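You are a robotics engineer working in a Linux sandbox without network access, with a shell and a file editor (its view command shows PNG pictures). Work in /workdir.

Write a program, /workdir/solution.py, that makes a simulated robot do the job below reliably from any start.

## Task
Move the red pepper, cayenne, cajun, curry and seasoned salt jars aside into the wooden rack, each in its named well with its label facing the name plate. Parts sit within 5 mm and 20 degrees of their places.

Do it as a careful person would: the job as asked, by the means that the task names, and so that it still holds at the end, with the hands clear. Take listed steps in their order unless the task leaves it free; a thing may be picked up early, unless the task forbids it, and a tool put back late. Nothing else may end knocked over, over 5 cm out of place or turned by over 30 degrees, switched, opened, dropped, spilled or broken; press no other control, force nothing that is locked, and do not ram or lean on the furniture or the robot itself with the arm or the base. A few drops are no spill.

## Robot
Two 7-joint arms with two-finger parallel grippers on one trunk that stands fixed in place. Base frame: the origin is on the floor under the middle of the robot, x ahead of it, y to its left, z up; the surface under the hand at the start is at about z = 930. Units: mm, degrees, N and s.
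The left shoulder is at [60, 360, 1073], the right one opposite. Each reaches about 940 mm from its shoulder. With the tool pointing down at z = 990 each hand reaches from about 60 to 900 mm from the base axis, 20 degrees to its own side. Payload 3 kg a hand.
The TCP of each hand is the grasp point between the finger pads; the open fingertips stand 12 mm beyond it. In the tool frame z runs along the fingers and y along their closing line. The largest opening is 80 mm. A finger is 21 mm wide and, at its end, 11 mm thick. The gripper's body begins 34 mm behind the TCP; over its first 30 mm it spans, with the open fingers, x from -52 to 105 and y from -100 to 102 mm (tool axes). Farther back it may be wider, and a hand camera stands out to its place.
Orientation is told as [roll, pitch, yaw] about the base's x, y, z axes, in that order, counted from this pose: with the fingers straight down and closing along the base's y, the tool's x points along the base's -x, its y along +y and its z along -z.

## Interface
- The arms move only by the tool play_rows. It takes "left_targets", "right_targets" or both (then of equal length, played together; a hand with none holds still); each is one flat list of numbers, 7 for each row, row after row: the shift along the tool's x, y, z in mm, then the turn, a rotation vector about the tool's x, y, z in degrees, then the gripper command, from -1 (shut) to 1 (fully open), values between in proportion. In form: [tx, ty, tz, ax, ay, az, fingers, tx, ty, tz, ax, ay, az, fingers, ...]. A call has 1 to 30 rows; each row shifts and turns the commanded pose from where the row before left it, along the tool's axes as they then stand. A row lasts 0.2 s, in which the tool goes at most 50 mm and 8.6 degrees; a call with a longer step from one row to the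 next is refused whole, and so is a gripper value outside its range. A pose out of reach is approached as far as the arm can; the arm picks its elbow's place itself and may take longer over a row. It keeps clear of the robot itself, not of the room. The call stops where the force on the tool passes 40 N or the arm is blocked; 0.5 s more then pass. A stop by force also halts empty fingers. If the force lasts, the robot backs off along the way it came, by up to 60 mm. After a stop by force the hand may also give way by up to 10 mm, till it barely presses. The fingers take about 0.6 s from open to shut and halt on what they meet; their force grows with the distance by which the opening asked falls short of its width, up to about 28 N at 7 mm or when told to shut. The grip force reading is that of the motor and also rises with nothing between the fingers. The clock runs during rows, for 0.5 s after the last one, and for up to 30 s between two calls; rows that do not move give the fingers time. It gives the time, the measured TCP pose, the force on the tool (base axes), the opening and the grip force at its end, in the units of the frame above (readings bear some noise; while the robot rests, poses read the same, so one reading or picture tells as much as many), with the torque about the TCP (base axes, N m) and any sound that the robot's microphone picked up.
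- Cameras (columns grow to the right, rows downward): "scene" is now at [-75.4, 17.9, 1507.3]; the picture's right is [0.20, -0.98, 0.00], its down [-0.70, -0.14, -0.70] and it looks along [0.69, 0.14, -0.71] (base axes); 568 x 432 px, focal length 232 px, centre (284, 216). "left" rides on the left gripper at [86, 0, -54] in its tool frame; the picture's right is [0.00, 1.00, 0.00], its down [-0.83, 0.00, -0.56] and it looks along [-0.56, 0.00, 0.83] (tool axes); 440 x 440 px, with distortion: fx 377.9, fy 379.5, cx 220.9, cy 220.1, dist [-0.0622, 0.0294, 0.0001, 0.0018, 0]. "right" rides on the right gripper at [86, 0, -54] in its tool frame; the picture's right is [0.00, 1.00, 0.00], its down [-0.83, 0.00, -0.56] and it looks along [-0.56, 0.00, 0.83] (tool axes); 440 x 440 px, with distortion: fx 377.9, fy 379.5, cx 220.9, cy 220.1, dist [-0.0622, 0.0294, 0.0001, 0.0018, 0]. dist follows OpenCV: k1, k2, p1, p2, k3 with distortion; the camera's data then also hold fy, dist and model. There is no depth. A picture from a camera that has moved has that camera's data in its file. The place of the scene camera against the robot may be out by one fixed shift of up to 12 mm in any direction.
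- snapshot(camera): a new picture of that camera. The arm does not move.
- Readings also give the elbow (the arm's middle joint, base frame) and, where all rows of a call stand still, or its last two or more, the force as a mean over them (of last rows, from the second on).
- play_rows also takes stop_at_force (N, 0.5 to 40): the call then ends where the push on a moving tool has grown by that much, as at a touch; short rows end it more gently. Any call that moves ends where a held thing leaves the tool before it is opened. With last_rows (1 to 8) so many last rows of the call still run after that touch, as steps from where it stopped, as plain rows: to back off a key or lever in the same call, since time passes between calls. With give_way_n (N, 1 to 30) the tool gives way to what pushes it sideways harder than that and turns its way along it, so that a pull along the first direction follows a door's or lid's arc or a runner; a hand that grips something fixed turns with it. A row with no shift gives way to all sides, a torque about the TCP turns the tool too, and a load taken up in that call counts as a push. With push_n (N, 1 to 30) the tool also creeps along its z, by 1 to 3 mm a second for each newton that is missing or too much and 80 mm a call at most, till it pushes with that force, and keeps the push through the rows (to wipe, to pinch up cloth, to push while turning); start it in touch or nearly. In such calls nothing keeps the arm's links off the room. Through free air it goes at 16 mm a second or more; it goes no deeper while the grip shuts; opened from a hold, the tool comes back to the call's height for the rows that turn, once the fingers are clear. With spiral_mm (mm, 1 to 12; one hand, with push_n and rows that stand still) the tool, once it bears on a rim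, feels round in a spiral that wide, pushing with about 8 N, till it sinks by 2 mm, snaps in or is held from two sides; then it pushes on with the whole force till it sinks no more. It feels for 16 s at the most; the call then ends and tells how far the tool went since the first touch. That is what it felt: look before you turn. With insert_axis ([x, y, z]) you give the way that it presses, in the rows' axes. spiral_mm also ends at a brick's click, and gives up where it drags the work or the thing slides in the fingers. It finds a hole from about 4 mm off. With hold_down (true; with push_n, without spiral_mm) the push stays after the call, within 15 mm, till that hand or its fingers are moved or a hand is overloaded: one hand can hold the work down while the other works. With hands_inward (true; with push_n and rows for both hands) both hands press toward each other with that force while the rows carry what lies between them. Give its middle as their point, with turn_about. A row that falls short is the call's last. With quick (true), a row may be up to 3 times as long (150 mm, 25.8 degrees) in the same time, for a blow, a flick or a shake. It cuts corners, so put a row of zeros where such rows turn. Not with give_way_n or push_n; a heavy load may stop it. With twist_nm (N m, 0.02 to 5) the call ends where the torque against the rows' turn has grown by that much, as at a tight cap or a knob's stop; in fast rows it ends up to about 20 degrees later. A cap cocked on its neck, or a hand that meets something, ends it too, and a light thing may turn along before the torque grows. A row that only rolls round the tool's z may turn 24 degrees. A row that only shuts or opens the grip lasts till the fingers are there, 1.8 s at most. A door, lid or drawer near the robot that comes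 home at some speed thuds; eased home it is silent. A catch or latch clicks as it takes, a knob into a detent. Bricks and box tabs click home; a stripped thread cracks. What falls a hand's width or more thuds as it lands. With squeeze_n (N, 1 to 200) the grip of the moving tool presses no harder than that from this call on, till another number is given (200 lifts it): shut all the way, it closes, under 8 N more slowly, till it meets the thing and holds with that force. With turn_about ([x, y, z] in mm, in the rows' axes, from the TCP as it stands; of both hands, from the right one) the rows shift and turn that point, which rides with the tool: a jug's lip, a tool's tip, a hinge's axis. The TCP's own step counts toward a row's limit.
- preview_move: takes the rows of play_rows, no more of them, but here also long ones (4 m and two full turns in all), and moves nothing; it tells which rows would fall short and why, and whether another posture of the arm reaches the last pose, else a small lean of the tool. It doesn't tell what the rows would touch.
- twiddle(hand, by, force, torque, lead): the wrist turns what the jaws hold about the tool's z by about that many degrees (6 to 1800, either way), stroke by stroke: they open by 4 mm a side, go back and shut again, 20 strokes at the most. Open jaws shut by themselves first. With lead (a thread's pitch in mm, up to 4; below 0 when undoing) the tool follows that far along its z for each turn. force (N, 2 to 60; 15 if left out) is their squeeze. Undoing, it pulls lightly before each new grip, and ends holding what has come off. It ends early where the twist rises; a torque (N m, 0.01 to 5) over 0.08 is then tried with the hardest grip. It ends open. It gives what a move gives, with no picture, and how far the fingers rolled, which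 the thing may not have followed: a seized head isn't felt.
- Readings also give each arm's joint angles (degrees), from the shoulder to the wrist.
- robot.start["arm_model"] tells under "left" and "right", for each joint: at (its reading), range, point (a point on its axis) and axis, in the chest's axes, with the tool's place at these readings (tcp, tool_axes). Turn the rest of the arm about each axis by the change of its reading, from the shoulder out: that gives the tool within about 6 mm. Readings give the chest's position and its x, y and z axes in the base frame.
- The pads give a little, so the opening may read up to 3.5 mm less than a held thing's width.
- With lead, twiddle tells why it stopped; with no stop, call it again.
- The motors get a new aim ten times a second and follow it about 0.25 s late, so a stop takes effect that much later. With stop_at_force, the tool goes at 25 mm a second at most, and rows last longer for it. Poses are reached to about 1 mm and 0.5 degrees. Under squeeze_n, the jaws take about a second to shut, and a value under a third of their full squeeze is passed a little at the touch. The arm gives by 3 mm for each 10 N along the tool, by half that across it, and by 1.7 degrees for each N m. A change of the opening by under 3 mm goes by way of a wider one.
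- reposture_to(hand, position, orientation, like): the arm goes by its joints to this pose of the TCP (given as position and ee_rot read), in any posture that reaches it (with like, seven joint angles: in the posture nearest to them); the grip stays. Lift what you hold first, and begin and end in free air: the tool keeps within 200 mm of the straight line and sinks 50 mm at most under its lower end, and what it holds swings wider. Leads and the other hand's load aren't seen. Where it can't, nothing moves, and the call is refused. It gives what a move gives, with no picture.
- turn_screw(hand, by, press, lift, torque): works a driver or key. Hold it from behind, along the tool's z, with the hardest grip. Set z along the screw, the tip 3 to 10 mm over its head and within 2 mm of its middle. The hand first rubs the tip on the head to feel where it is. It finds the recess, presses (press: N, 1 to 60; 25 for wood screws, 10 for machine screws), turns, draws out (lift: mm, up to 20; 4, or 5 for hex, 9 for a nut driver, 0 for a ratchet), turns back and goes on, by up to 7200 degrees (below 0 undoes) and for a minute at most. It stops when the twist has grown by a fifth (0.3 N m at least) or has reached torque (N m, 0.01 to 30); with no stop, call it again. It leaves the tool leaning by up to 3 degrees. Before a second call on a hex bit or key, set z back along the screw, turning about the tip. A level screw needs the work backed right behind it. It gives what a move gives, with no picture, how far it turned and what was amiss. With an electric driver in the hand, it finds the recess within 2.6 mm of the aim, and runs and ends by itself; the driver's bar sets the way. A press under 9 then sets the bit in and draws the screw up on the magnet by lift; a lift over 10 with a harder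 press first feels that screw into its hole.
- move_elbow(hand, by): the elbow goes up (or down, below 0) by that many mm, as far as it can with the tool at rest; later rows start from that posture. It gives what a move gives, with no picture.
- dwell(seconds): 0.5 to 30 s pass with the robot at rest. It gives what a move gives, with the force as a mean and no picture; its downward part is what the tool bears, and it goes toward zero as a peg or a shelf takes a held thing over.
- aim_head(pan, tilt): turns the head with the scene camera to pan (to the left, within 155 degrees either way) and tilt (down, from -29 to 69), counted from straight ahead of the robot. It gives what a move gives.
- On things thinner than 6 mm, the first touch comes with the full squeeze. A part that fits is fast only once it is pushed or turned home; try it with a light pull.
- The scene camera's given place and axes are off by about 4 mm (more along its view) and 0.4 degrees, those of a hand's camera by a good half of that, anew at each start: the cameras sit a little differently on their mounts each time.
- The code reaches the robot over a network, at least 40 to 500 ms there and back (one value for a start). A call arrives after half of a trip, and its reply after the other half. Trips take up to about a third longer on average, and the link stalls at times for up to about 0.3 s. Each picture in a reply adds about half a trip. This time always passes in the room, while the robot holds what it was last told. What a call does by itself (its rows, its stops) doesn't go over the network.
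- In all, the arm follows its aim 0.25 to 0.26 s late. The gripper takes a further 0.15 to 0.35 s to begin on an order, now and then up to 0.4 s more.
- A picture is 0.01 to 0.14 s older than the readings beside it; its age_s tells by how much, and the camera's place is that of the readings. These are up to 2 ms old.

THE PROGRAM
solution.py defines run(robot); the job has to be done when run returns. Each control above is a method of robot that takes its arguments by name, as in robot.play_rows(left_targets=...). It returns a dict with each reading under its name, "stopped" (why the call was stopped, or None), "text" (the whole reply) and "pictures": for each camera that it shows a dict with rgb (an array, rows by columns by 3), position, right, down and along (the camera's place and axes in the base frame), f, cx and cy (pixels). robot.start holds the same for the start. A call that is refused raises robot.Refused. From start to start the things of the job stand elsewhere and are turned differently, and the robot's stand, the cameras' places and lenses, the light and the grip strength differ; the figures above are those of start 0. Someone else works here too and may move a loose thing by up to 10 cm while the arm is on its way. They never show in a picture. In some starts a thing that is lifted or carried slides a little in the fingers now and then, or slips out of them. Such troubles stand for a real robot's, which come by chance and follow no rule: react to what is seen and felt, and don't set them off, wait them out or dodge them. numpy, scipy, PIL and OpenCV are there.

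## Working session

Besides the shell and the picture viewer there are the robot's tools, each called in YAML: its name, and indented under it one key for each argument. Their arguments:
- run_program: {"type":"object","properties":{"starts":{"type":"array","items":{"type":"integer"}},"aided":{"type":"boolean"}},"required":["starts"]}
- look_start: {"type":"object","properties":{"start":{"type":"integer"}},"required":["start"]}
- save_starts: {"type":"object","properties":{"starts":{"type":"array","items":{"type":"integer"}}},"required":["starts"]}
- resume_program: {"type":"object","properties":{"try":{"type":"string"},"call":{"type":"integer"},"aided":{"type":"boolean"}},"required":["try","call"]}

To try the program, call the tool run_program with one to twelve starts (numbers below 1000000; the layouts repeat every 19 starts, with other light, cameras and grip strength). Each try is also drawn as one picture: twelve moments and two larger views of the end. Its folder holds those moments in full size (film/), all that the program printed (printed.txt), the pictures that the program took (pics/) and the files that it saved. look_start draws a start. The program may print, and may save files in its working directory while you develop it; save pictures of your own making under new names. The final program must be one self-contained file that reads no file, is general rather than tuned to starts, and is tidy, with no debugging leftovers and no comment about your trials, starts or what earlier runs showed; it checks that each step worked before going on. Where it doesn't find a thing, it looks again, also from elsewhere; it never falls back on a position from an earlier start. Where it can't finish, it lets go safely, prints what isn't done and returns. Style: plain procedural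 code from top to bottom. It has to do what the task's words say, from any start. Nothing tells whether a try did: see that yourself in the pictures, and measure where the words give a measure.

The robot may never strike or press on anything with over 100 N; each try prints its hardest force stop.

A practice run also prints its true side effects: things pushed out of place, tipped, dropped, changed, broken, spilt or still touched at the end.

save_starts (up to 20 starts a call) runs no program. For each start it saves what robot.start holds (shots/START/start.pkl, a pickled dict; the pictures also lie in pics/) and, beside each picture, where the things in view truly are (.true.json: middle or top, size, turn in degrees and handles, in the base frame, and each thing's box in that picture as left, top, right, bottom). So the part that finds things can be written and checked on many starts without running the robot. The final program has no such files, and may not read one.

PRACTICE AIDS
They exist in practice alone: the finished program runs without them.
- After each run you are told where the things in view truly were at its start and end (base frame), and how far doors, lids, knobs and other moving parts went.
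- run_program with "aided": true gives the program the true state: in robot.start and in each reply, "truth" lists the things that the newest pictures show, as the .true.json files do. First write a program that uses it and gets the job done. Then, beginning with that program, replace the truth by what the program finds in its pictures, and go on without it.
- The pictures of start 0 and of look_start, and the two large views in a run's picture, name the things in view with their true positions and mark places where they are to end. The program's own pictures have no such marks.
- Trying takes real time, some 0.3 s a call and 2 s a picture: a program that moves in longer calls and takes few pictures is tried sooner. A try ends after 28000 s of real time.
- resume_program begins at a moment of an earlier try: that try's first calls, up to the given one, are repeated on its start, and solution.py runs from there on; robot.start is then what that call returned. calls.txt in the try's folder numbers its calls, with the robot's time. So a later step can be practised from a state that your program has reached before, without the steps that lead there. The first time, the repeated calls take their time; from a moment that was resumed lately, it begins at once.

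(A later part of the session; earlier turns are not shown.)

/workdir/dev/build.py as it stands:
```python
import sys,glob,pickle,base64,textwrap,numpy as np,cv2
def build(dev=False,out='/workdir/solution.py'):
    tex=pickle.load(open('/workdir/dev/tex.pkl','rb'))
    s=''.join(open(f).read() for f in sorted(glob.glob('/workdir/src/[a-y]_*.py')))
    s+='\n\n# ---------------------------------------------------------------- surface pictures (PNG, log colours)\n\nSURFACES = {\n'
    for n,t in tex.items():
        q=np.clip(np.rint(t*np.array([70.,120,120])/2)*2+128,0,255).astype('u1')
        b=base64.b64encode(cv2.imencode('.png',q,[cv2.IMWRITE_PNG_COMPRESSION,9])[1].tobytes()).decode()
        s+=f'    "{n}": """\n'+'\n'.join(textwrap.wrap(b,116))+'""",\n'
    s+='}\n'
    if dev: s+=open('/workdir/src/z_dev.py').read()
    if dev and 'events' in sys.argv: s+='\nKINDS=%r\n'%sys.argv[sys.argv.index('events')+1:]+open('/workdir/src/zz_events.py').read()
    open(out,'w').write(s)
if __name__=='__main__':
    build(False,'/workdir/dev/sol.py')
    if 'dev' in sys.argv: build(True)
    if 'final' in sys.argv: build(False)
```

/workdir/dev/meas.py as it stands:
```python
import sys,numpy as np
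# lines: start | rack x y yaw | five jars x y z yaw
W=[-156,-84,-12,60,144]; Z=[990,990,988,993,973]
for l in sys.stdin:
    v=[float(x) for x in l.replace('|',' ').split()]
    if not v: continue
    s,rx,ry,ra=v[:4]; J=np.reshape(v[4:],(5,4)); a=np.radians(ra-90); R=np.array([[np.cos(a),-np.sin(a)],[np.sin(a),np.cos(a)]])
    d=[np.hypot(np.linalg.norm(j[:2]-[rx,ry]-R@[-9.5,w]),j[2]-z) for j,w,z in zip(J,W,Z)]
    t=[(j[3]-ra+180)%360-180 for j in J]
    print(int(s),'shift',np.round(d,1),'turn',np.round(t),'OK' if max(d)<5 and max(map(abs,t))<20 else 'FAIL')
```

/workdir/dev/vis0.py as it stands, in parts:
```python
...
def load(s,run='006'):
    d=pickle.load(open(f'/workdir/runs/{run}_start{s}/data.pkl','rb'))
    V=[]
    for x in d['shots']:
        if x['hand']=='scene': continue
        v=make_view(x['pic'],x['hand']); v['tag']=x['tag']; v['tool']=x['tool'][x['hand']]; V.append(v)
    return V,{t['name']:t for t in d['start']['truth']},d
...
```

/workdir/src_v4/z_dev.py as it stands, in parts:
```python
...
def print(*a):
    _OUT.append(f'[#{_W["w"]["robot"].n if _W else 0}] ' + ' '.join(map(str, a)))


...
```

```bash
cd /workdir && cp solution.py dev/final_v4.py && python3 dev/meas.py <<'E'
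111 525 197 -73 489 349 990 -73 510 281 990 -73 530 210 988 -73 554 144 993 -75 577 62 973 -72
112 522 369 79 483 219 990 79 497 288 990 80 510 359 988 80 522 430 993 79 539 513 973 79
113 445 359 -81 430 516 990 -82 442 442 990 -81 453 372 988 -82 463 300 993 -82 477 218 973 -81
114 370 195 73 315 47 990 70 336 118 990 72 355 186 988 72 377 253 993 71 403 336 973 73
115 479 318 47 364 211 990 47 413 264 990 47 463 317 988 47 511 369 993 49 570 430 973 48
116 681 400 77 637 249 990 77 653 321 990 78 670 391 988 78 686 461 993 76 704 543 973 77
117 502 352 7 345 344 990 6 417 352 990 6 489 361 988 6 559 369 993 9 645 380 973 7
118 425 394 89 414 239 990 89 414 311 990 88 415 384 988 90 415 454 993 89 418 539 973 89
119 428 426 -98 461 579 990 -98 451 508 990 -99 440 435 988 -99 428 365 993 -99 417 282 973 -98
E
ls runs/019_start118/pics | tail -16; cat src/z_dev.py
```

```text
111 shift [0.5 1.  1.4 2.9 0.8] turn [ 0.  0.  0. -2.  1.] OK
112 shift [1.3 0.5 0.4 2.1 1.4] turn [0. 1. 1. 0. 0.] OK
113 shift [1.4 1.6 0.6 1.4 0.3] turn [-1.  0. -1. -1.  0.] OK
114 shift [1.6 0.7 2.4 2.6 0.5] turn [-3. -1. -1. -2.  0.] OK
115 shift [1.8 2.  1.6 2.1 0.3] turn [0. 0. 0. 2. 1.] OK
116 shift [1.2 0.7 1.1 0.9 0.6] turn [ 0.  1.  1. -1.  0.] OK
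117 shift [1.9 0.9 1.  1.4 1.6] turn [-1. -1. -1.  2.  0.] OK
118 shift [1.5 0.8 1.9 1.6 0.9] turn [ 0. -1.  1.  0.  0.] OK
119 shift [1.9 1.9 1.8 1.1 0.4] turn [ 0. -1. -1. -1.  0.] OK
316_left.json
316_left.png
318_left.json
318_left.png
320_left.json
320_left.png
322_left.json
322_left.png
324_left.json
324_left.png
326_left.json
326_left.png
329_left.json
329_left.png
331_left.json
331_left.png


# ================= development wrapper (not part of the final program) =================
import pickle as _pickle, sys as _sys, time as _time, traceback as _tb
np.set_printoptions(linewidth=200, suppress=True, precision=1)
_TRUE = {'red pepper': 'red pepper jar', 'cayenne': 'cayenne pepper jar', 'cajun': 'cajun seasoning jar',
         'curry': 'curry powder jar', 'seasoned salt': 'seasoned salt jar', 'rack': 'wooden spice rack'}
_OUT = []; _print = print


def print(*a):
    _OUT.append(f'[#{_W["w"]["robot"].n if _W else 0}] ' + ' '.join(map(str, a)))


_LOG = dict(views=[], calls=[]); _T = {}; _W = {}


def _true_place(name):
    t = _T.get(_TRUE[name])
    if t is None: return None
    if t['tilt'] > 3 and name in JARS:
        lid = _T.get(_TRUE[name] + (' cap' if 'salt' in name else ' lid'))
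        a = unit(np.array(lid['centre']) - t['centre'])
        R = Rotation.align_vectors([a], [UP])[0].as_matrix() @ turn(UP, t['yaw'] - 90)
        return R, np.array(t['centre']) - a * (JARS[name]['height'] - 3.5) / 2
    return turn(UP, t['yaw'] - 90), np.array(t['centre'][:2] + [t['foot_top_z'][0]], float)


class _Spy:
    def __init__(self, robot): self.robot = robot; self.start = robot.start; self.Refused = robot.Refused; self.n = 0; self.t = 0
    def __getattr__(self, key):
        def call(**kw):
            r = getattr(self.robot, key)(**kw); self.n += 1; self.t = r.get('time', self.t)
            for t in r.get('truth') or []:
                if t['name'] == 'butter block': continue
                old = _T.get(t['name']); _T[t['name']] = t
                held = [_TRUE[a['jar']] for a in _W['w']['arms'].values() if a['jar']] if _W else []
                if old and not t['name'].endswith(('lid', 'cap')) and t['name'] not in held and np.linalg.norm(np.subtract(old['centre'], t['centre'])) > 8:
                    print('TRUTH moved', t['name'], old['centre'], '->', t['centre'], 'tilt', t['tilt'])
            if key != 'snapshot':
                last = r['text'].strip().split('\n')[-1]
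                _LOG['calls'].append((self.n, key, {k: v for k, v in kw.items() if 'targets' not in k}, {k: v for k, v in r.items() if k not in ('pictures', 'truth')}))
                if (r.get('stopped') or 'short' in r['text'] or 'sound' in r['text'] or 'stopped' in r['text']) and 'as was asked' not in last or key != 'play_rows':
                    print('  ', key, kw.get('by', ''), '' if 'head pan' in last else last[:160], [l for l in r['text'].split('\n') if 'sound' in l or 'short' in l])
            return r
        return call


def _wrap(name, after):
    inner = globals()[name]
    def outer(*a, **k):
        return after(inner, *a, **k)
    globals()[name] = outer


def _note(inner, world, reply):
    _W['w'] = world
    return inner(world, reply)


def _snap(inner, world, hand):
    _W['w'] = world
    v = inner(world, hand); arm = world['arms'][hand]
    stack = [f.name for f in _tb.extract_stack() if not f.name.startswith('_') and f.name != 'outer']
    _LOG['views'].append(dict(n=world['robot'].n, hand=hand, png=cv2.imencode('.png', v['rgb'])[1], axes=v['axes'], eye=v['eye'], raw='colour' not in v, why=stack[stack.index('run') + 1:] if 'run' in stack else stack,
                              arm={k: x for k, x in arm.items() if k != 'looks'}, truth=dict(_T), places=dict(world['places'])))
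    return v


def _err(name, place):
    true = _true_place(name) if _T else None
    if true is None: return np.zeros(6)
    return np.r_[place[1] - true[1], Rotation.from_matrix(place[0] @ true[0].T).as_rotvec(degrees=True)]


def _find(inner, world, name, views):
    t = _time.process_time(); r = inner(world, name, views); t = _time.process_time() - t
    if r is None: print('find', name, len(views), 'NONE', f'{t:.0f}s')
    else:
        e = _err(name, r['place']); odd = abs(e[:3]).max() > 2.2 or abs(e[3:]).max() > 4 or r['rating'] < 0.95 or r['lead'] < .1 or r['place'][0][2, 2] < .9999
        print('find' + ' ODD' * bool(odd), name, len(views), f"{r['rating']:.2f} lead {r['lead']:.2f}", e, f'{t:.0f}s', r['place'][1] if odd else '')
    return r


def _confirm(inner, world, name, view):
    r = inner(world, name, view); e = _err(name, world['places'][name])
    rating = make_judge(world['models'][name], [unhidden(world, name, view)], world['places'][name], .7)(world['places'][name])
    odd = not r or rating < 0.95 or abs(e[:3]).max() > 2.2 or abs(e[3:]).max() > 4
    print('confirm' + ' ODD' * bool(odd), name, r, f'{rating:.2f}', e)
    return r


def _plan(inner, world, name, rested):
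    r = inner(world, name, rested)
    print('plan', name, f'{r[0]:.1f}', r[1], r[2], None if r[3] is None else r[3][1])
    return r


def _hold(inner, world, hand):
    arm = world['arms'][hand]; old = carried(arm, arm['hold'])
    r = inner(world, hand); new = carried(arm, arm['hold']); e = _err(arm['jar'], new)
    changed = np.linalg.norm(new[1] - old[1]) > 0
    print('hold' + ' ODD' * bool(changed or abs(e[:3]).max() > 2.2 or abs(e[3:]).max() > 4), arm['jar'], *(['CHANGED from', _err(arm['jar'], old), 'to'] if changed else []), e)
    return r


def _lower(inner, world, hand, foot):
    r = inner(world, hand, foot); arm = world['arms'][hand]
    print('lowered' + ' ODD' * (not r), r, carried(arm, arm['hold'])[1] - foot)
    return r


for _n, _f in dict(check_hold=_hold, lower=_lower, note=_note, snap=_snap, find=_find, confirm=_confirm, plan_leg=_plan).items(): _wrap(_n, _f)
_run = run


def run(robot):
    _T.update({t['name']: t for t in robot.start.get('truth') or []})
    spy = _Spy(robot); t0 = _time.process_time()
    try:
        _run(spy)
    except Exception:
        print(_tb.format_exc())
    finally:
        w = _W.get('w', {})
        if _T and 'rack' in w.get('places', {}): print('END', *[_err(n, well_place(dict(places=dict(rack=_true_place('rack'))), n))[[0, 1, 2, 5]] for n in JARS])
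        print('calls', spy.n, 'pictures', len(_LOG['views']), 'sim', spy.t, 'cpu', round(_time.process_time() - t0))
        _pickle.dump(dict(_LOG, cameras=w.get('cameras'), map=w.get('map'), places=w.get('places')), open('log.pkl', 'wb'))
        open('log.txt', 'w').write('\n'.join(_OUT) + '\n'); _print(_OUT[-1])
```

```bash
cd /workdir && python3 - <<'E'
import glob,cv2,numpy as np
rows=[]
for r in ['018_start105','019_start118','019_start111']:
    f=sorted(glob.glob(f'runs/{r}/pics/*.png'))[-6:]
    rows.append(np.hstack([cv2.imread(f[i]) for i in (0,2,4)]))
cv2.imwrite('dev/t.png',np.vstack(rows))
E
```

```text
(no output)
```

View /workdir/dev/t.png

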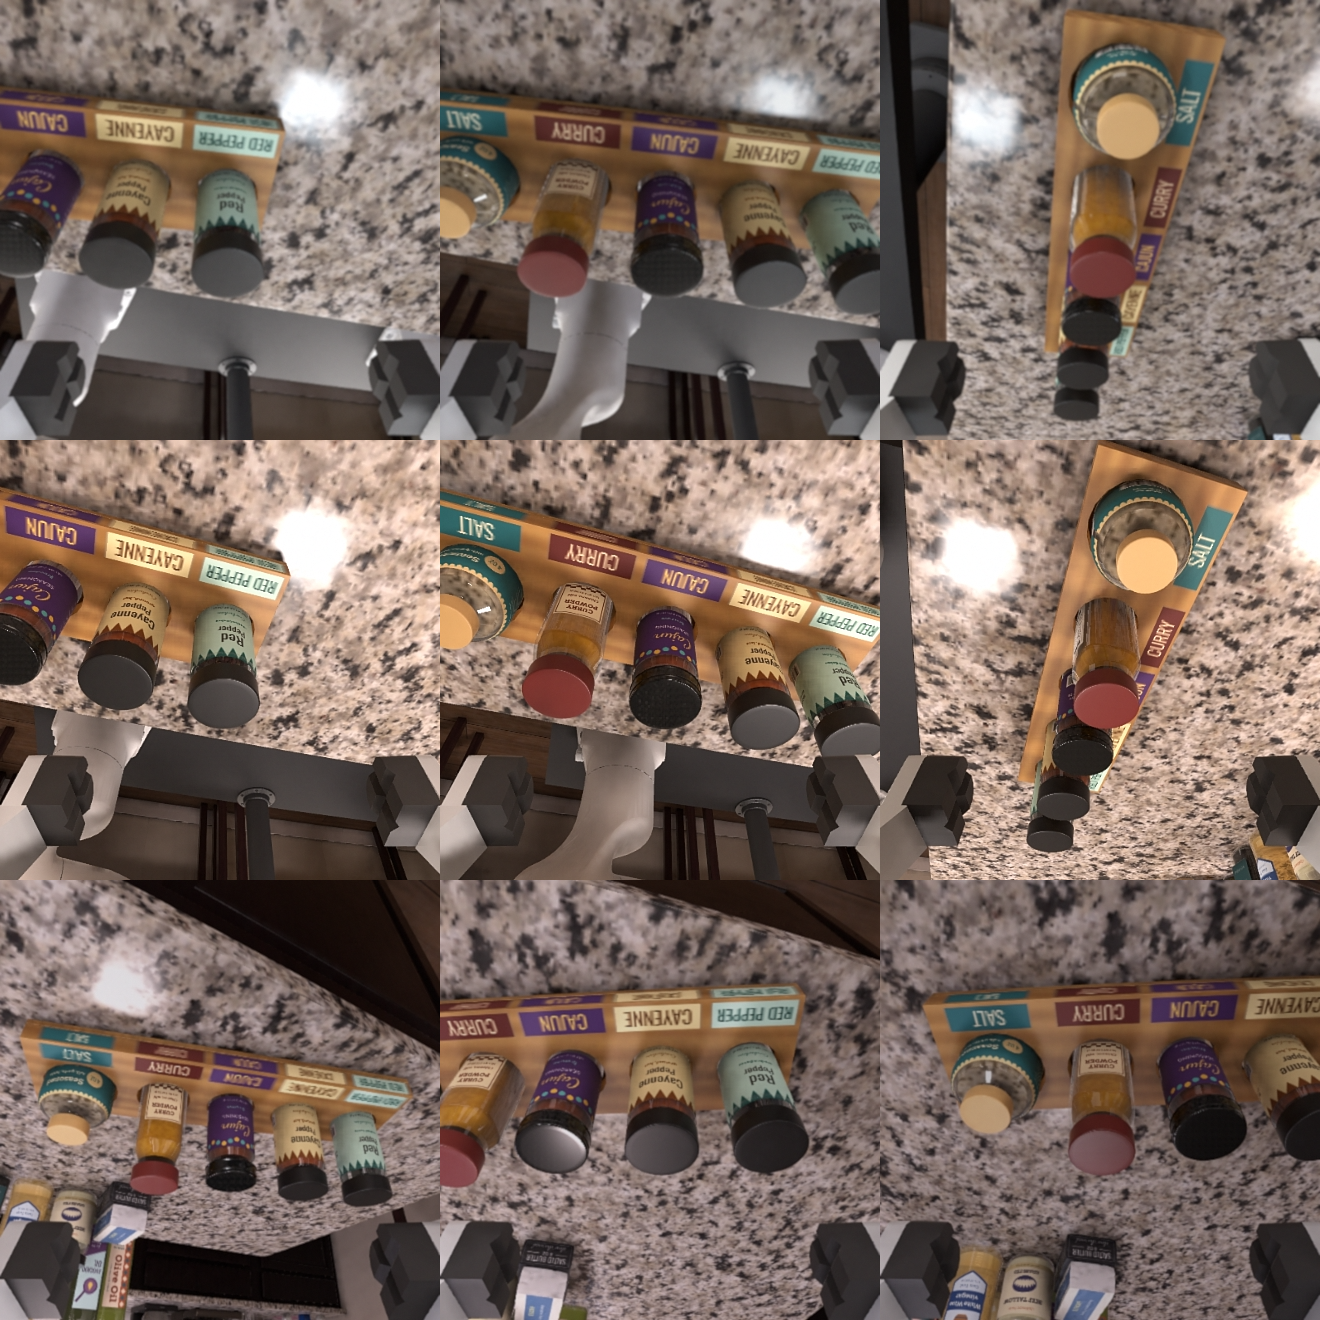

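```bash
cd /workdir && python3 dev/build.py dev && echo ok
```

```text
ok
```

run_program:
  starts: [105]
  aided: true

```text
start 105: the program ran to its end; ended at 483 s after 245 calls; force stops 0; side effects: none; picture: runs/020_start105/film.png
truly, at the start (base frame, mm): wooden spice rack middle [448.0, 356.0, 943.0], turned 98.0 degrees; red pepper jar middle [552.0, 62.0, 982.0], turned -151.0 degrees; cayenne pepper jar middle [690.0, 245.0, 982.0], turned 161.0 degrees; cajun seasoning jar middle [715.0, 80.0, 980.0], turned -112.0 degrees; curry powder jar middle [673.0, -306.0, 985.0], turned 133.0 degrees; seasoned salt jar middle [562.0, -103.0, 965.0], turned 126.0 degrees; seasoned salt jar cap middle [562.0, -103.0, 998.0], turned 126.0 degrees; red pepper jar lid middle [552.0, 62.0, 1029.0], turned -151.0 degrees; dijon mustard bottle cap middle [778.0, -165.0, 1045.0], turned -89.0 degrees; cajun seasoning jar lid middle [715.0, 80.0, 1027.0], turned -112.0 degrees; stone ground mustard bottle cap middle [777.0, -240.0, 1086.0], turned -92.0 degrees; white wine vinegar bottle cap middle [841.0, 59.0, 1188.0], turned -85.0 degrees; balsamic vinegar bottle middle [836.0, -4.0, 1062.0], turned -93.0 degrees; dijon mustard bottle middle [778.0, -165.0, 991.0], turned -89.0 degrees; curry powder jar lid middle [673.0, -306.0, 1036.0], turned 133.0 degrees; stone ground mustard bottle middle [777.0, -240.0, 1011.0], turned -92.0 degrees
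truly, at the end (base frame, mm): wooden spice rack middle [448.0, 356.0, 943.0], turned 98.0 degrees; red pepper jar middle [456.0, 201.0, 990.0], turned 97.0 degrees; cayenne pepper jar middle [447.0, 272.0, 990.0], turned 97.0 degrees; cajun seasoning jar middle [437.0, 343.0, 988.0], turned 98.0 degrees; curry powder jar middle [429.0, 414.0, 993.0], turned 97.0 degrees; seasoned salt jar middle [419.0, 498.0, 973.0], turned 97.0 degrees; curry powder jar lid middle [429.0, 414.0, 1044.0], turned 97.0 degrees; seasoned salt jar cap middle [419.0, 498.0, 1006.0], turned 97.0 degrees; cajun seasoning jar lid middle [437.0, 343.0, 1035.0], turned 98.0 degrees; cayenne pepper jar lid middle [447.0, 272.0, 1037.0], turned 97.0 degrees
truly, parts that move: grinder head turns from 0 (shut) to 360 (open) degrees: -0 at the start, -0 to -0 on the way, -0 at the end
[#245] calls 245 pictures 91 sim 482.6 cpu 67
```

```bash
cd /workdir && cp dev/final_v4.py solution.py && cut -c1-150 runs/020_start105/log.txt
```

```text
[#5]    move_elbow 33.6761755709183  []
[#80] find rack 18 1.63 lead 1.00 [-1.2  0.3  0.   0.   0.  -0.7] 2s 
[#80] find red pepper 18 1.33 lead 0.36 [0.5 0.7 0.  0.  0.  0. ] 3s 
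[#80] find cayenne 18 1.38 lead 0.37 [-0.2  0.5  0.   0.   0.  -1.1] 6s 
[#80] find cajun 18 1.29 lead 0.23 [ 0.1  0.6  0.   0.   0.  -0.3] 3s 
[#80] find curry 18 1.25 lead 0.45 [ 0.1 -0.1  0.  -0.  -0.   0.4] 8s 
[#80] find seasoned salt 18 1.54 lead 0.30 [ 0.  -0.   0.   0.   0.  -0.6] 3s 
[#80] plan red pepper 0.5 right [ 552.5   62.7 1025.   112.5    0. ] [457.1 200.4 938. ]
[#82]    move_elbow 94.78589624763413  []
[#83] find rack 1 1.59 lead 1.00 [-0.8  0.6  0.   0.   0.  -0.7] 0s 
[#85] find red pepper 1 1.45 lead 0.33 [0.2 0.5 0.  0.  0.  0.1] 0s 
[#85] plan red pepper 0.5 right [ 552.2   62.5 1025.   150.     0. ] [457.6 200.6 938. ]
[#88] confirm red pepper True 1.42 [-0.3  0.6  0.   0.   0.   0.1]
[#90] confirm red pepper True 1.61 [-0.4  0.3  0.   0.   0.   0.1]
[#92] confirm red pepper True 1.62 [-0.4  0.3  0.   0.   0.   0.1]
[#94] hold red pepper [-0.3 -0.1  0.6 -0.  -0.   0.1]
[#96]    move_elbow 56.3525637084947  []
[#97] hold red pepper [ 0.6  0.3 -0.2  0.1  0.1  0.3]
[#97] confirm rack True 1.46 [-0.9  0.1  0.   0.   0.  -0.7]
[#99] lowered True [-0.8  1.5  0. ]
[#103] confirm red pepper True 1.62 [0.5 0.4 0.  0.  0.  0.3]
[#103] plan cayenne 0.7 left [ 689.8  245.5 1025.   -22.5    0. ] [448.3 271.6 938. ]
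[#105]    move_elbow 133.95412545282193  []
[#107] find rack 1 1.59 lead 1.00 [-0.9  0.7  0.   0.   0.  -0.7] 0s 
[#109] find cayenne 1 1.43 lead 0.32 [ 0.1  0.6  0.   0.   0.  -0.1] 0s 
[#109] plan cayenne 0.7 left [ 690.1  245.6 1025.   -22.5    0. ] [448.3 272.2 938. ]
[#112] confirm cayenne True 1.44 [-0.6  0.9  0.   0.   0.  -0.1]
[#115] confirm cayenne True 1.52 [-0.4  0.8  0.   0.   0.  -0.1]
[#117] confirm cayenne True 1.56 [-0.   1.1  0.   0.   0.  -0.1]
[#119] hold cayenne [-0.1  0.2  0.2  0.   0.  -0.1]
[#121] hold cayenne [ 0.7  0.8 -0.   0.1  0.5  0.1]
[#121] confirm rack True 1.66 [-0.3  0.2  0.   0.   0.  -0.7]
[#124] lowered True [-0.6  0.6 -0. ]
[#128] confirm cayenne True 1.35 [1.1 0.6 0.  0.  0.  0.1]
[#128] plan cajun 1.8 left [ 715.1   80.6 1023.9   22.5   12. ] [439.8 343.1 938. ]
[#130] find rack 1 1.53 lead 1.00 [-0.9  0.   0.   0.   0.  -0.7] 0s 
[#132] find cajun 1 1.47 lead 0.26 [ 0.9  1.3  0.   0.   0.  -0.8] 0s 
[#132] plan cajun 1.8 left [ 715.9   81.3 1023.9   22.5   12. ] [439.2 342.9 938. ]
[#135] confirm cajun True 1.54 [-0.4  0.4  0.   0.   0.  -0.8]
[#137] confirm cajun True 1.61 [-0.4  0.2  0.   0.   0.  -0.8]
[#139] confirm cajun True 1.61 [-0.5  0.3  0.   0.   0.  -0.8]
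[#141] hold cajun [-0.3  0.5  0.7  0.  -0.  -0.8]
[#144] hold cajun [ 1.  -0.3 -0.5  0.1 -0.5 -0.8]
[#144] confirm rack True 1.57 [-0.7 -0.4  0.   0.   0.  -0.7]
[#147] lowered True [-0.8  0.2 -0. ]
[#151] confirm cajun True 1.47 [ 0.   0.3  0.  -0.   0.  -0.8]
[#151] plan curry 3.5 right [ 673.1 -306.1 1035.9   82.5   36. ] [430.3 413.9 938. ]
[#153] find rack 1 1.47 lead 1.00 [-0.8  0.1  0.   0.   0.  -0.7] 0s 
[#157] find curry 1 1.37 lead 0.65 [-0.5  0.6  0.  -0.  -0.   2.6] 1s 
[#157] plan curry 0.7 right [ 672.5 -305.4 1032.     7.5    0. ] [410.   0. 930.]
[#160] confirm curry True 1.26 [ 0.   0.7  0.  -0.  -0.   2.6]
[#162]    move_elbow 32.18229695585978  []
[#165] confirm curry True 1.34 [-0.4  0.8  0.  -0.  -0.   2.6]
[#167] confirm curry True 1.34 [-0.3  1.2  0.  -0.  -0.   2.6]
[#169] hold curry [ 0.2  1.1  0.  -0.  -0.   2.6]
[#172] hold curry [-1.2  0.6  0.4 -0.1 -0.2  2.2]
[#175] lowered True [-0.2 -0.4  0.2]
[#179] confirm curry True 1.37 [-1.2  0.4  0.   0.  -0.   2.2]
[#179] plan curry 0.8 left [ 409.8   -0.6 1032.     0.     0. ] [430.2 414.4 938. ]
[#181]    move_elbow 106.0462674508392  []
[#183] find rack 1 1.46 lead 1.00 [-0.8  0.1  0.   0.   0.  -0.8] 0s 
[#185] find curry 1 1.15 lead 0.11 [-0.   0.2  0.   0.   0.  -0. ] 1s 
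[#185] plan curry 0.8 left [ 411.    -0.8 1032.    -7.5    0. ] [430.2 414.4 938. ]
[#188] confirm curry True 0.96 [-0.6  0.6  0.   0.   0.  -0. ]
[#192] confirm ODD curry True 0.82 [-0.6  0.9  0.   0.   0.  -0. ]
[#194] confirm ODD curry True 0.83 [-0.5  1.4  0.   0.   0.  -0. ]
[#196] hold curry [-0.4  1.2  0.4  0.   0.  -0. ]
[#199] hold curry [ 1.5  0.6 -0.2  0.1  0.2  0.1]
[#199] confirm rack True 1.66 [-0.6 -0.1  0.   0.   0.  -0.8]
[#201] lowered True [-0.5  0.9 -0. ]
[#205] confirm curry True 1.04 [-0.7 -0.1  0.  -0.  -0.   0.1]
[#205] plan seasoned salt 1.2 left [ 562.  -103.  1002.9  -60.    12. ] [419.9 497.6 938. ]
[#207] find rack 1 1.54 lead 1.00 [-1.2 -0.3  0.   0.   0.  -0.8] 0s 
[#209] find seasoned salt 1 1.56 lead 0.25 [ 0.7 -0.   0.   0.   0.  -0.5] 0s 
[#209] plan seasoned salt 1.2 left [ 562.7 -103.  1002.9  -60.    12. ] [419.2 497.4 938. ]
[#212] confirm seasoned salt True 1.65 [ 0.3  0.2  0.   0.   0.  -0.5]
[#214] confirm seasoned salt True 1.64 [ 0.3  0.4  0.   0.   0.  -0.5]
[#216] confirm seasoned salt True 1.64 [ 0.4  0.3  0.   0.   0.  -0.5]
[#218] hold seasoned salt [-0.   0.2  0.5  0.  -0.1 -0.4]
[#221]    move_elbow 44.3687012819189  []
[#222] hold seasoned salt [ 0.1 -0.  -0.2 -0.1  0.3  0.2]
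[#222] confirm rack True 1.54 [-0.6  0.5  0.   0.   0.  -0.8]
[#225] lowered True [-0.7 -0.  -0. ]
[#229] confirm seasoned salt True 1.69 [0.1 0.1 0.  0.  0.  0.2]
[#231] find rack 1 1.60 lead 1.00 [-1.2 -0.1  0.   0.   0.  -0.7] 0s 
[#234] confirm rack True 1.71 [-0.9 -0.1  0.   0.   0.  -0.7]
[#234] find red pepper 1 1.41 lead 0.40 [ 0.8 -0.2  0.   0.   0.   0.1] 1s 
[#236] confirm rack True 1.70 [-0.8 -0.2  0.   0.   0.  -0.7]
[#236] find cayenne 1 1.46 lead 0.39 [1.5 0.3 0.  0.  0.  0.4] 0s 
[#238] confirm rack True 1.71 [-0.9 -0.2  0.   0.   0.  -0.7]
[#238] find cajun 1 1.29 lead 0.20 [ 0.5  0.   0.  -0.   0.  -0.1] 0s 
[#240] confirm rack True 1.71 [-1.  -0.   0.   0.   0.  -0.7]
[#240] find ODD curry 1 1.16 lead 0.02 [-0.4 -0.3  0.  -0.  -0.  -1.1] 1s [428.6 413.7 938. ]
[#242] confirm rack True 1.71 [-0.6  0.   0.   0.   0.  -0.7]
[#242] find curry 2 1.06 lead 0.30 [-0.4 -0.3  0.  -0.  -0.  -1.2] 2s 
[#244] confirm rack True 1.67 [-0.5  0.3  0.   0.   0.  -0.7]
[#244] find seasoned salt 1 1.61 lead 0.23 [0.2 0.4 0.  0.  0.  0.2] 0s 
[#245] All five jars are in their wells.
[#245] END [ 4.3 -0.8  0.   1. ] [ 3.3 -0.5  0.   1. ] [ 3.3 -0.2  0.   0. ] [1.2 0.1 0.  1. ] [-0.4 -0.7  0.   1. ]
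[#245] calls 245 pictures 91 sim 482.6 cpu 67
```

```bash
cd /workdir && python3 - <<'E'
import glob,re,numpy as np
E=[];L=[];T=[]
for f in sorted(glob.glob('runs/*/log.txt')):
    s=open(f).read()
    if 'All five' not in s or 'EVENT drop' in s: continue
    m=re.search(r'END (.*)',s)
    if not m: continue
    v=np.array([[float(x) for x in g.split()] for g in re.findall(r'\[([^\]]*)\]',m.group(1))])
    E.append(v); T.append(f.split('/')[1])
    L+= [[float(x) for x in g.split()] for g in re.findall(r'lowered True \[([^\]]*)\]',s)]
E=np.array(E); d=np.linalg.norm(E[...,:3],axis=2); L=np.array(L)
np.set_printoptions(precision=2,suppress=True)
print(len(E),'runs; pct 50/90/99/max',np.percentile(d,[50,90,99,100]))
print('mean',E.mean(0)); print('std',E.std(0))
for i in np.argsort(-d.max(1))[:6]: print(T[i],d[i])
print('lowered mean',L.mean(0),'std',L.std(0),'max',abs(L).max(0))
E
```

```text
30 runs; pct 50/90/99/max [1.2  2.49 4.03 4.59]
mean [[ 0.1  -0.04  0.    0.13]
 [ 0.27  0.05  0.    0.  ]
 [-0.01  0.14  0.    0.13]
 [ 0.28  0.04  0.    0.13]
 [ 0.06 -0.16  0.   -0.3 ]]
std [[1.35 0.89 0.   1.26]
 [1.44 0.79 0.   1.44]
 [1.37 0.95 0.   0.76]
 [1.23 1.5  0.   1.86]
 [0.96 0.74 0.   1.07]]
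015_start76 [0.81 0.57 4.59 3.33 0.5 ]
020_start105 [4.37 3.34 3.31 1.2  0.81]
014_start73 [2.06 1.86 1.57 3.68 1.8 ]
010_start52 [0.45 0.95 0.71 3.65 0.61]
015_start68 [2.7  1.82 1.08 3.61 0.98]
014_start67 [3.31 3.34 0.36 1.5  1.43]
lowered mean [0.05 0.05 0.13] std [0.6  0.6  0.61] max [1.7 1.8 3.4]
```

```bash
cd /workdir && grep -n -E 'cajun|END' runs/015_start76/log.txt | cut -c1-150 | tail -22; echo; grep -E 'curry|END' runs/014_start73/log.txt | cut -c1-150 | tail -12; echo; grep -E 'red pepper|cayenne|END|rack' runs/014_start67/log.txt | cut -c1-150 | tail -14
```

```text
4:[#78] find cajun 18 1.29 lead 0.49 [-0.7  0.6  0.   0.  -0.  -0. ] 6s 
35:[#127] plan cajun 1.1 left [ 652.3  139.6 1022.    22.5    0. ] [356.4 187.2 938. ]
41:[#138] find cajun 1 1.53 lead 0.38 [-0.5  0.6  0.   0.  -0.   0.2] 1s 
42:[#138] EVENT ghost cajun [-27.8  39.4   0. ]
43:[#138] plan cajun 0.5 left [ 624.6  179.  1023.9 -127.5   12. ] [412.4 171.7 938. ]
44:[#141] confirm ODD cajun False -0.82 [-28.4  40.    0.    0.   -0.    6.6]
45:[#141] cajun: the cajun jar is not where it was
46:[#142] plan cajun 0.5 left [ 624.6  179.  1023.9 -127.5   12. ] [412.4 171.7 938. ]
49:[#150] find cajun 1 1.54 lead 0.45 [-0.4  0.8  0.   0.   0.   0.2] 1s 
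50:[#153] find cajun 2 1.47 lead 0.61 [-0.1  0.7  0.   0.  -0.  -0.3] 2s 
51:[#153] plan cajun 1.1 left [ 652.9  139.7 1022.    22.5    0. ] [356.6 186.8 938. ]
52:[#156] confirm cajun True 1.43 [-0.7  0.5  0.   0.  -0.  -0.3]
53:[#158] confirm cajun True 1.65 [-0.8  0.7  0.   0.  -0.  -0.3]
54:[#160] confirm cajun True 1.66 [ 0.1 -0.1  0.   0.  -0.  -0.3]
55:[#162] hold cajun [-0.4  0.3 -0.4 -0.   0.1 -0.4]
56:[#162] EVENT slide cajun [-0.4  1.6 -0.2 -2.9]
58:[#165] hold ODD cajun CHANGED from [-0.   1.3 -1.7  0.1  0.  -2.8] to [-0.5  0.9 -0.2 -0.1  0.2 -0.2]
60:[#167] hold cajun [-0.1  0.1 -0.3 -0.1 -0.  -0.2]
63:[#173] confirm cajun True 1.18 [-0.2  1.   0.   0.   0.  -0.2]
130:[#287] find cajun 1 1.37 lead 0.21 [ 0.7 -0.3  0.   0.   0.  -0.2] 1s 
133:[#293] find cajun 2 1.41 lead 0.52 [ 0.8 -0.4  0.   0.   0.   0.2] 2s 
139:[#302] END [-0.7 -0.4  0.   1. ] [0.4 0.4 0.  1. ] [ 4.4  1.3  0.  -2. ] [2.5 2.2 0.  5. ] [0.  0.5 0.  0. ]

[#78] find curry 18 1.20 lead 0.25 [-0.  -0.3  0.   0.   0.  -0.8] 15s 
[#174] plan curry 0.7 right [ 754.  -252.3 1032.    22.5    0. ] [552.3 143.  938. ]
[#178] find curry 1 1.06 lead 0.45 [-1.1 -0.3  0.   0.   0.   3.1] 1s 
[#178] plan curry 0.7 right [ 752.9 -252.3 1032.    30.     0. ] [552.6 142.9 938. ]
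[#182] confirm ODD curry True 0.73 [0.5 1.  0.  0.  0.  3.1]
[#184] confirm curry True 1.02 [1.4 1.8 0.  0.  0.  3.1]
[#186] confirm ODD curry True 1.04 [1.3 2.4 0.  0.  0.  3.1]
[#188] hold curry [ 1.1  2.1  0.2  0.  -0.   3.1]
[#191] hold ODD curry [-1.8  2.4  0.1  0.1 -0.1  3.1]
[#199] confirm ODD curry True 0.91 [-1.8  0.5  0.  -0.  -0.   3.1]
[#237] find ODD curry 1 0.83 lead 0.13 [ 0.2  0.6  0.  -0.  -0.  -0.4] 1s [555.2 141.6 938. ]
[#241] END [ 0.5 -2.   0.  -1. ] [-1.5  1.1  0.   0. ] [-1.4 -0.7  0.   0. ] [-3.4  1.4  0.   3. ] [-1.8  0.1  0.  -1. ]

[#115] hold cayenne [ 1.1  0.1  0.3  0.3 -0.1  0.7]
[#115] confirm rack True 1.57 [-0.6 -0.2  0.   0.   0.  -0.7]
[#121] confirm cayenne True 1.20 [ 0.5  0.5  0.   0.  -0.   0.6]
[#123] find rack 1 1.43 lead 1.00 [-0.7 -0.3  0.   0.   0.  -0.7] 0s 
[#137] confirm rack True 1.49 [-1.  -0.5  0.   0.   0.  -0.7]
[#145] find rack 1 1.44 lead 1.00 [-1.1 -0.7  0.   0.   0.  -0.7] 0s 
[#169] find rack 1 1.50 lead 1.00 [-0.6 -0.1  0.   0.   0.  -0.7] 0s 
[#184] confirm rack True 1.51 [-0.7 -0.3  0.   0.   0.  -0.7]
[#192] find rack 1 1.56 lead 1.00 [-1.1 -0.3  0.   0.   0.  -0.7] 0s 
[#206] confirm rack True 1.36 [-0.9 -0.6  0.   0.   0.  -0.7]
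[#214] find rack 1 1.63 lead 1.00 [-1.1 -0.   0.   0.   0.  -0.7] 0s 
[#216] find red pepper 1 1.50 lead 0.49 [ 0.8 -0.2  0.   0.  -0.   0.7] 1s 
[#218] find cayenne 1 1.52 lead 0.49 [ 0.9  0.5  0.   0.  -0.   0.8] 1s 
[#225] END [3.3 0.2 0.  0. ] [3.3 0.5 0.  1. ] [ 0.3 -0.2  0.   1. ] [ 1.2 -0.9  0.   1. ] [-1.4  0.3  0.   0. ]
```

```bash
cd /workdir && sed -n '52,140p' runs/015_start76/log.txt | cut -c1-140 | grep -v -E 'seasoned|move_elbow'; ls runs/015_start76
```

```text
[#156] confirm cajun True 1.43 [-0.7  0.5  0.   0.  -0.  -0.3]
[#158] confirm cajun True 1.65 [-0.8  0.7  0.   0.  -0.  -0.3]
[#160] confirm cajun True 1.66 [ 0.1 -0.1  0.   0.  -0.  -0.3]
[#162] hold cajun [-0.4  0.3 -0.4 -0.   0.1 -0.4]
[#162] EVENT slide cajun [-0.4  1.6 -0.2 -2.9]
[#165] hold ODD cajun CHANGED from [-0.   1.3 -1.7  0.1  0.  -2.8] to [-0.5  0.9 -0.2 -0.1  0.2 -0.2]
[#165] confirm rack True 1.56 [-0.5  1.7  0.   0.   0.  -0.1]
[#167] hold cajun [-0.1  0.1 -0.3 -0.1 -0.  -0.2]
[#167] confirm rack True 1.55 [-0.6  1.5  0.   0.   0.  -0.1]
[#169] lowered True [-0.1  0.2 -0.2]
[#173] confirm cajun True 1.18 [-0.2  1.   0.   0.   0.  -0.2]
[#173] plan curry 1.4 right [ 686.    -1.1 1033.9   60.    12. ] [378.  256.6 938. ]
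[#177] find rack 1 1.42 lead 1.00 [-1.2  0.9  0.   0.   0.  -0.1] 0s 
[#177] EVENT ghost rack [-52.4  10.5   0. ]
[#180] find curry 1 1.14 lead 0.59 [ 0.1  1.2  0.  -0.  -0.   1.3] 1s 
[#180] plan curry 1.6 right [ 686.1   -0.8 1033.9   60.    12. ] [332.1 265.2 938. ]
[#184] confirm curry True 1.33 [-0.4  1.9  0.  -0.  -0.   1.3]
[#186] confirm curry True 1.31 [-0.3  2.1  0.  -0.  -0.   1.3]
[#188] confirm ODD curry True 1.32 [-0.8  2.3  0.  -0.  -0.   1.3]
[#190] hold curry [-0.7  2.1  0.1  0.  -0.   1.4]
[#190] EVENT slide curry [ 1.1 -2.9 -2.2  2.1]
[#192] hold ODD curry [ 0.7  2.   3.4 -0.2 -0.4  3.5]
[#192] confirm ODD rack False -0.50 [-53.6  11.5   0.    0.    0.   -6.9]
[#192] find ODD rack 1 0.99 lead 1.00 [-1.8  2.8  0.   0.   0.  -1.9] 5s [368.2 197.8 930. ]
[#194] hold ODD curry [ 0.5  2.7  3.6 -0.   0.1  2.8]
[#194] confirm ODD rack True 1.24 [-3.1  1.7  0.   0.   0.  -1.9]
[#197] lowered True [-0.1 -0.3  3.4]
[#201] confirm ODD curry True 1.20 [ 0.4  3.4  0.   0.  -0.   2.8]
[#203] find rack 1 1.49 lead 1.00 [-1.3  0.9  0.   0.   0.  -0.1] 0s 
[#203] EVENT ghost rack [ -5.5 -52.6   0. ]
[#213] find rack 1 1.52 lead 1.00 [-0.9  0.2  0.   0.   0.  -0.1] 5s 
[#216] find rack 2 1.57 lead 1.00 [-1.   0.3  0.   0.   0.  -0.1] 1s 
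[#230]    play_rows  stopped in row 8 (right hand): the held thing left the tool; the commanded pose is now the measured one []
[#234] find rack 1 1.49 lead 1.00 [-1.4  0.9  0.   0.   0.  -0.1] 0s 
[#249] lowered True [-0.6  0.2  0.1]
[#257] find rack 1 1.53 lead 1.00 [-0.5  0.2  0.   0.   0.  -0.1] 0s 
[#272] confirm rack True 1.52 [-0.9  0.1  0.   0.   0.  -0.1]
[#274] lowered True [0.1 0.5 0.2]
[#281] find rack 1 1.65 lead 1.00 [-0.9  0.4  0.   0.   0.  -0.1] 0s 
[#283] find red pepper 1 1.58 lead 0.45 [-0.4 -0.7  0.  -0.  -0.  -0.1] 1s 
[#285] find cayenne 1 1.56 lead 0.25 [ 0.6 -0.6  0.  -0.  -0.   0.7] 1s 
[#287] find cajun 1 1.37 lead 0.21 [ 0.7 -0.3  0.   0.   0.  -0.2] 1s 
[#293] find cajun 2 1.41 lead 0.52 [ 0.8 -0.4  0.   0.   0.   0.2] 2s 
[#296] find curry 1 1.37 lead 0.54 [ 0.5  0.   0.   0.  -0.  -1.4] 1s 
[#298] find curry 2 1.36 lead 0.62 [ 0.2  0.   0.   0.  -0.  -2. ] 3s 
[#302] All five jars are in their wells.
[#302] END [-0.7 -0.4  0.   1. ] [0.4 0.4 0.  1. ] [ 4.4  1.3  0.  -2. ] [2.5 2.2 0.  5. ] [0.  0.5 0.  0. ]
[#302] calls 302 pictures 109 sim 720.6 cpu 171
calls.txt
film.png
log.txt
printed.txt
solution.py
```

```bash
cd /workdir && export OMP_NUM_THREADS=1 && python3 - <<'E'
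import pickle,cv2,numpy as np
t=pickle.load(open('dev/tex.pkl','rb'))['rack']; print(t.shape)
g=t[...,0]; g=np.clip((g-np.percentile(g,1))/(np.percentile(g,97)-np.percentile(g,1)),0,1)
k=4.5; im=cv2.cvtColor((cv2.resize(g,None,fx=k,fy=k,interpolation=cv2.INTER_CUBIC).clip(0,1)*255).astype('u1'),cv2.COLOR_GRAY2BGR)
im2=im.copy()
for y,r in zip([-156,-84,-12,60,144],[24,24,23.7,25.8,34.6]):
    c=(((y+190.5)/1.5+.5)*k,((-9.5+51.5)/1.5+.5)*k)
    cv2.circle(im2,(int(c[0]),int(c[1])),int((r+5)*3),(0,0,255),1)
cv2.imwrite('dev/t.png',np.vstack([im,im2]))
E
```

```text
(69, 255, 3)
```

View /workdir/dev/t.png

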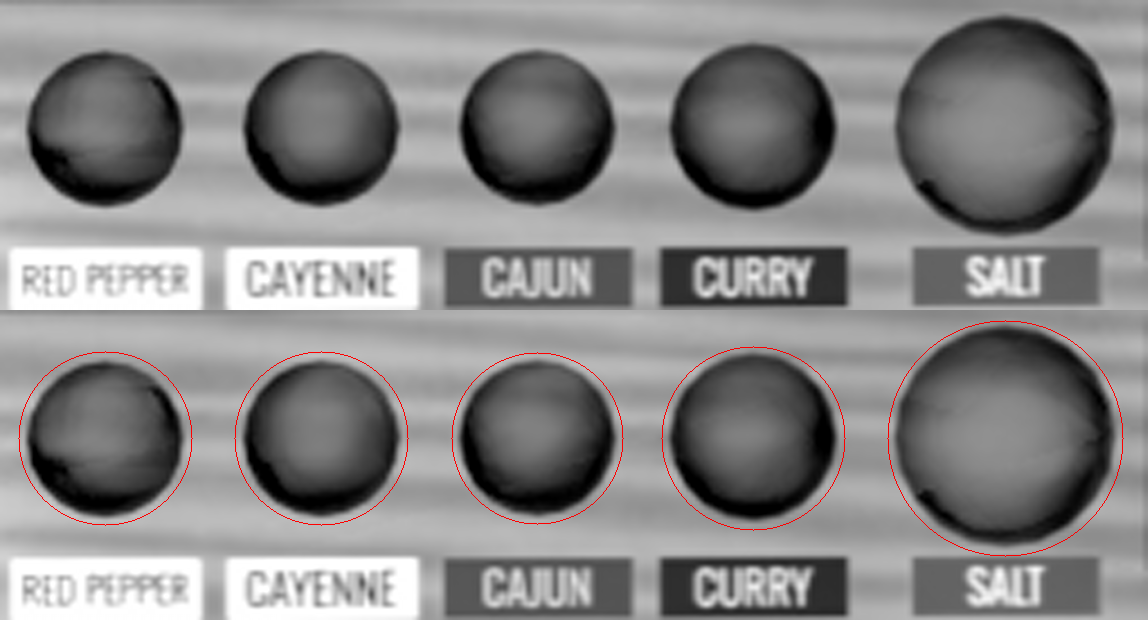

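```bash
cd /workdir && python3 dev/build.py final && cmp solution.py dev/final_v4.py && echo same
```

```text
same
```

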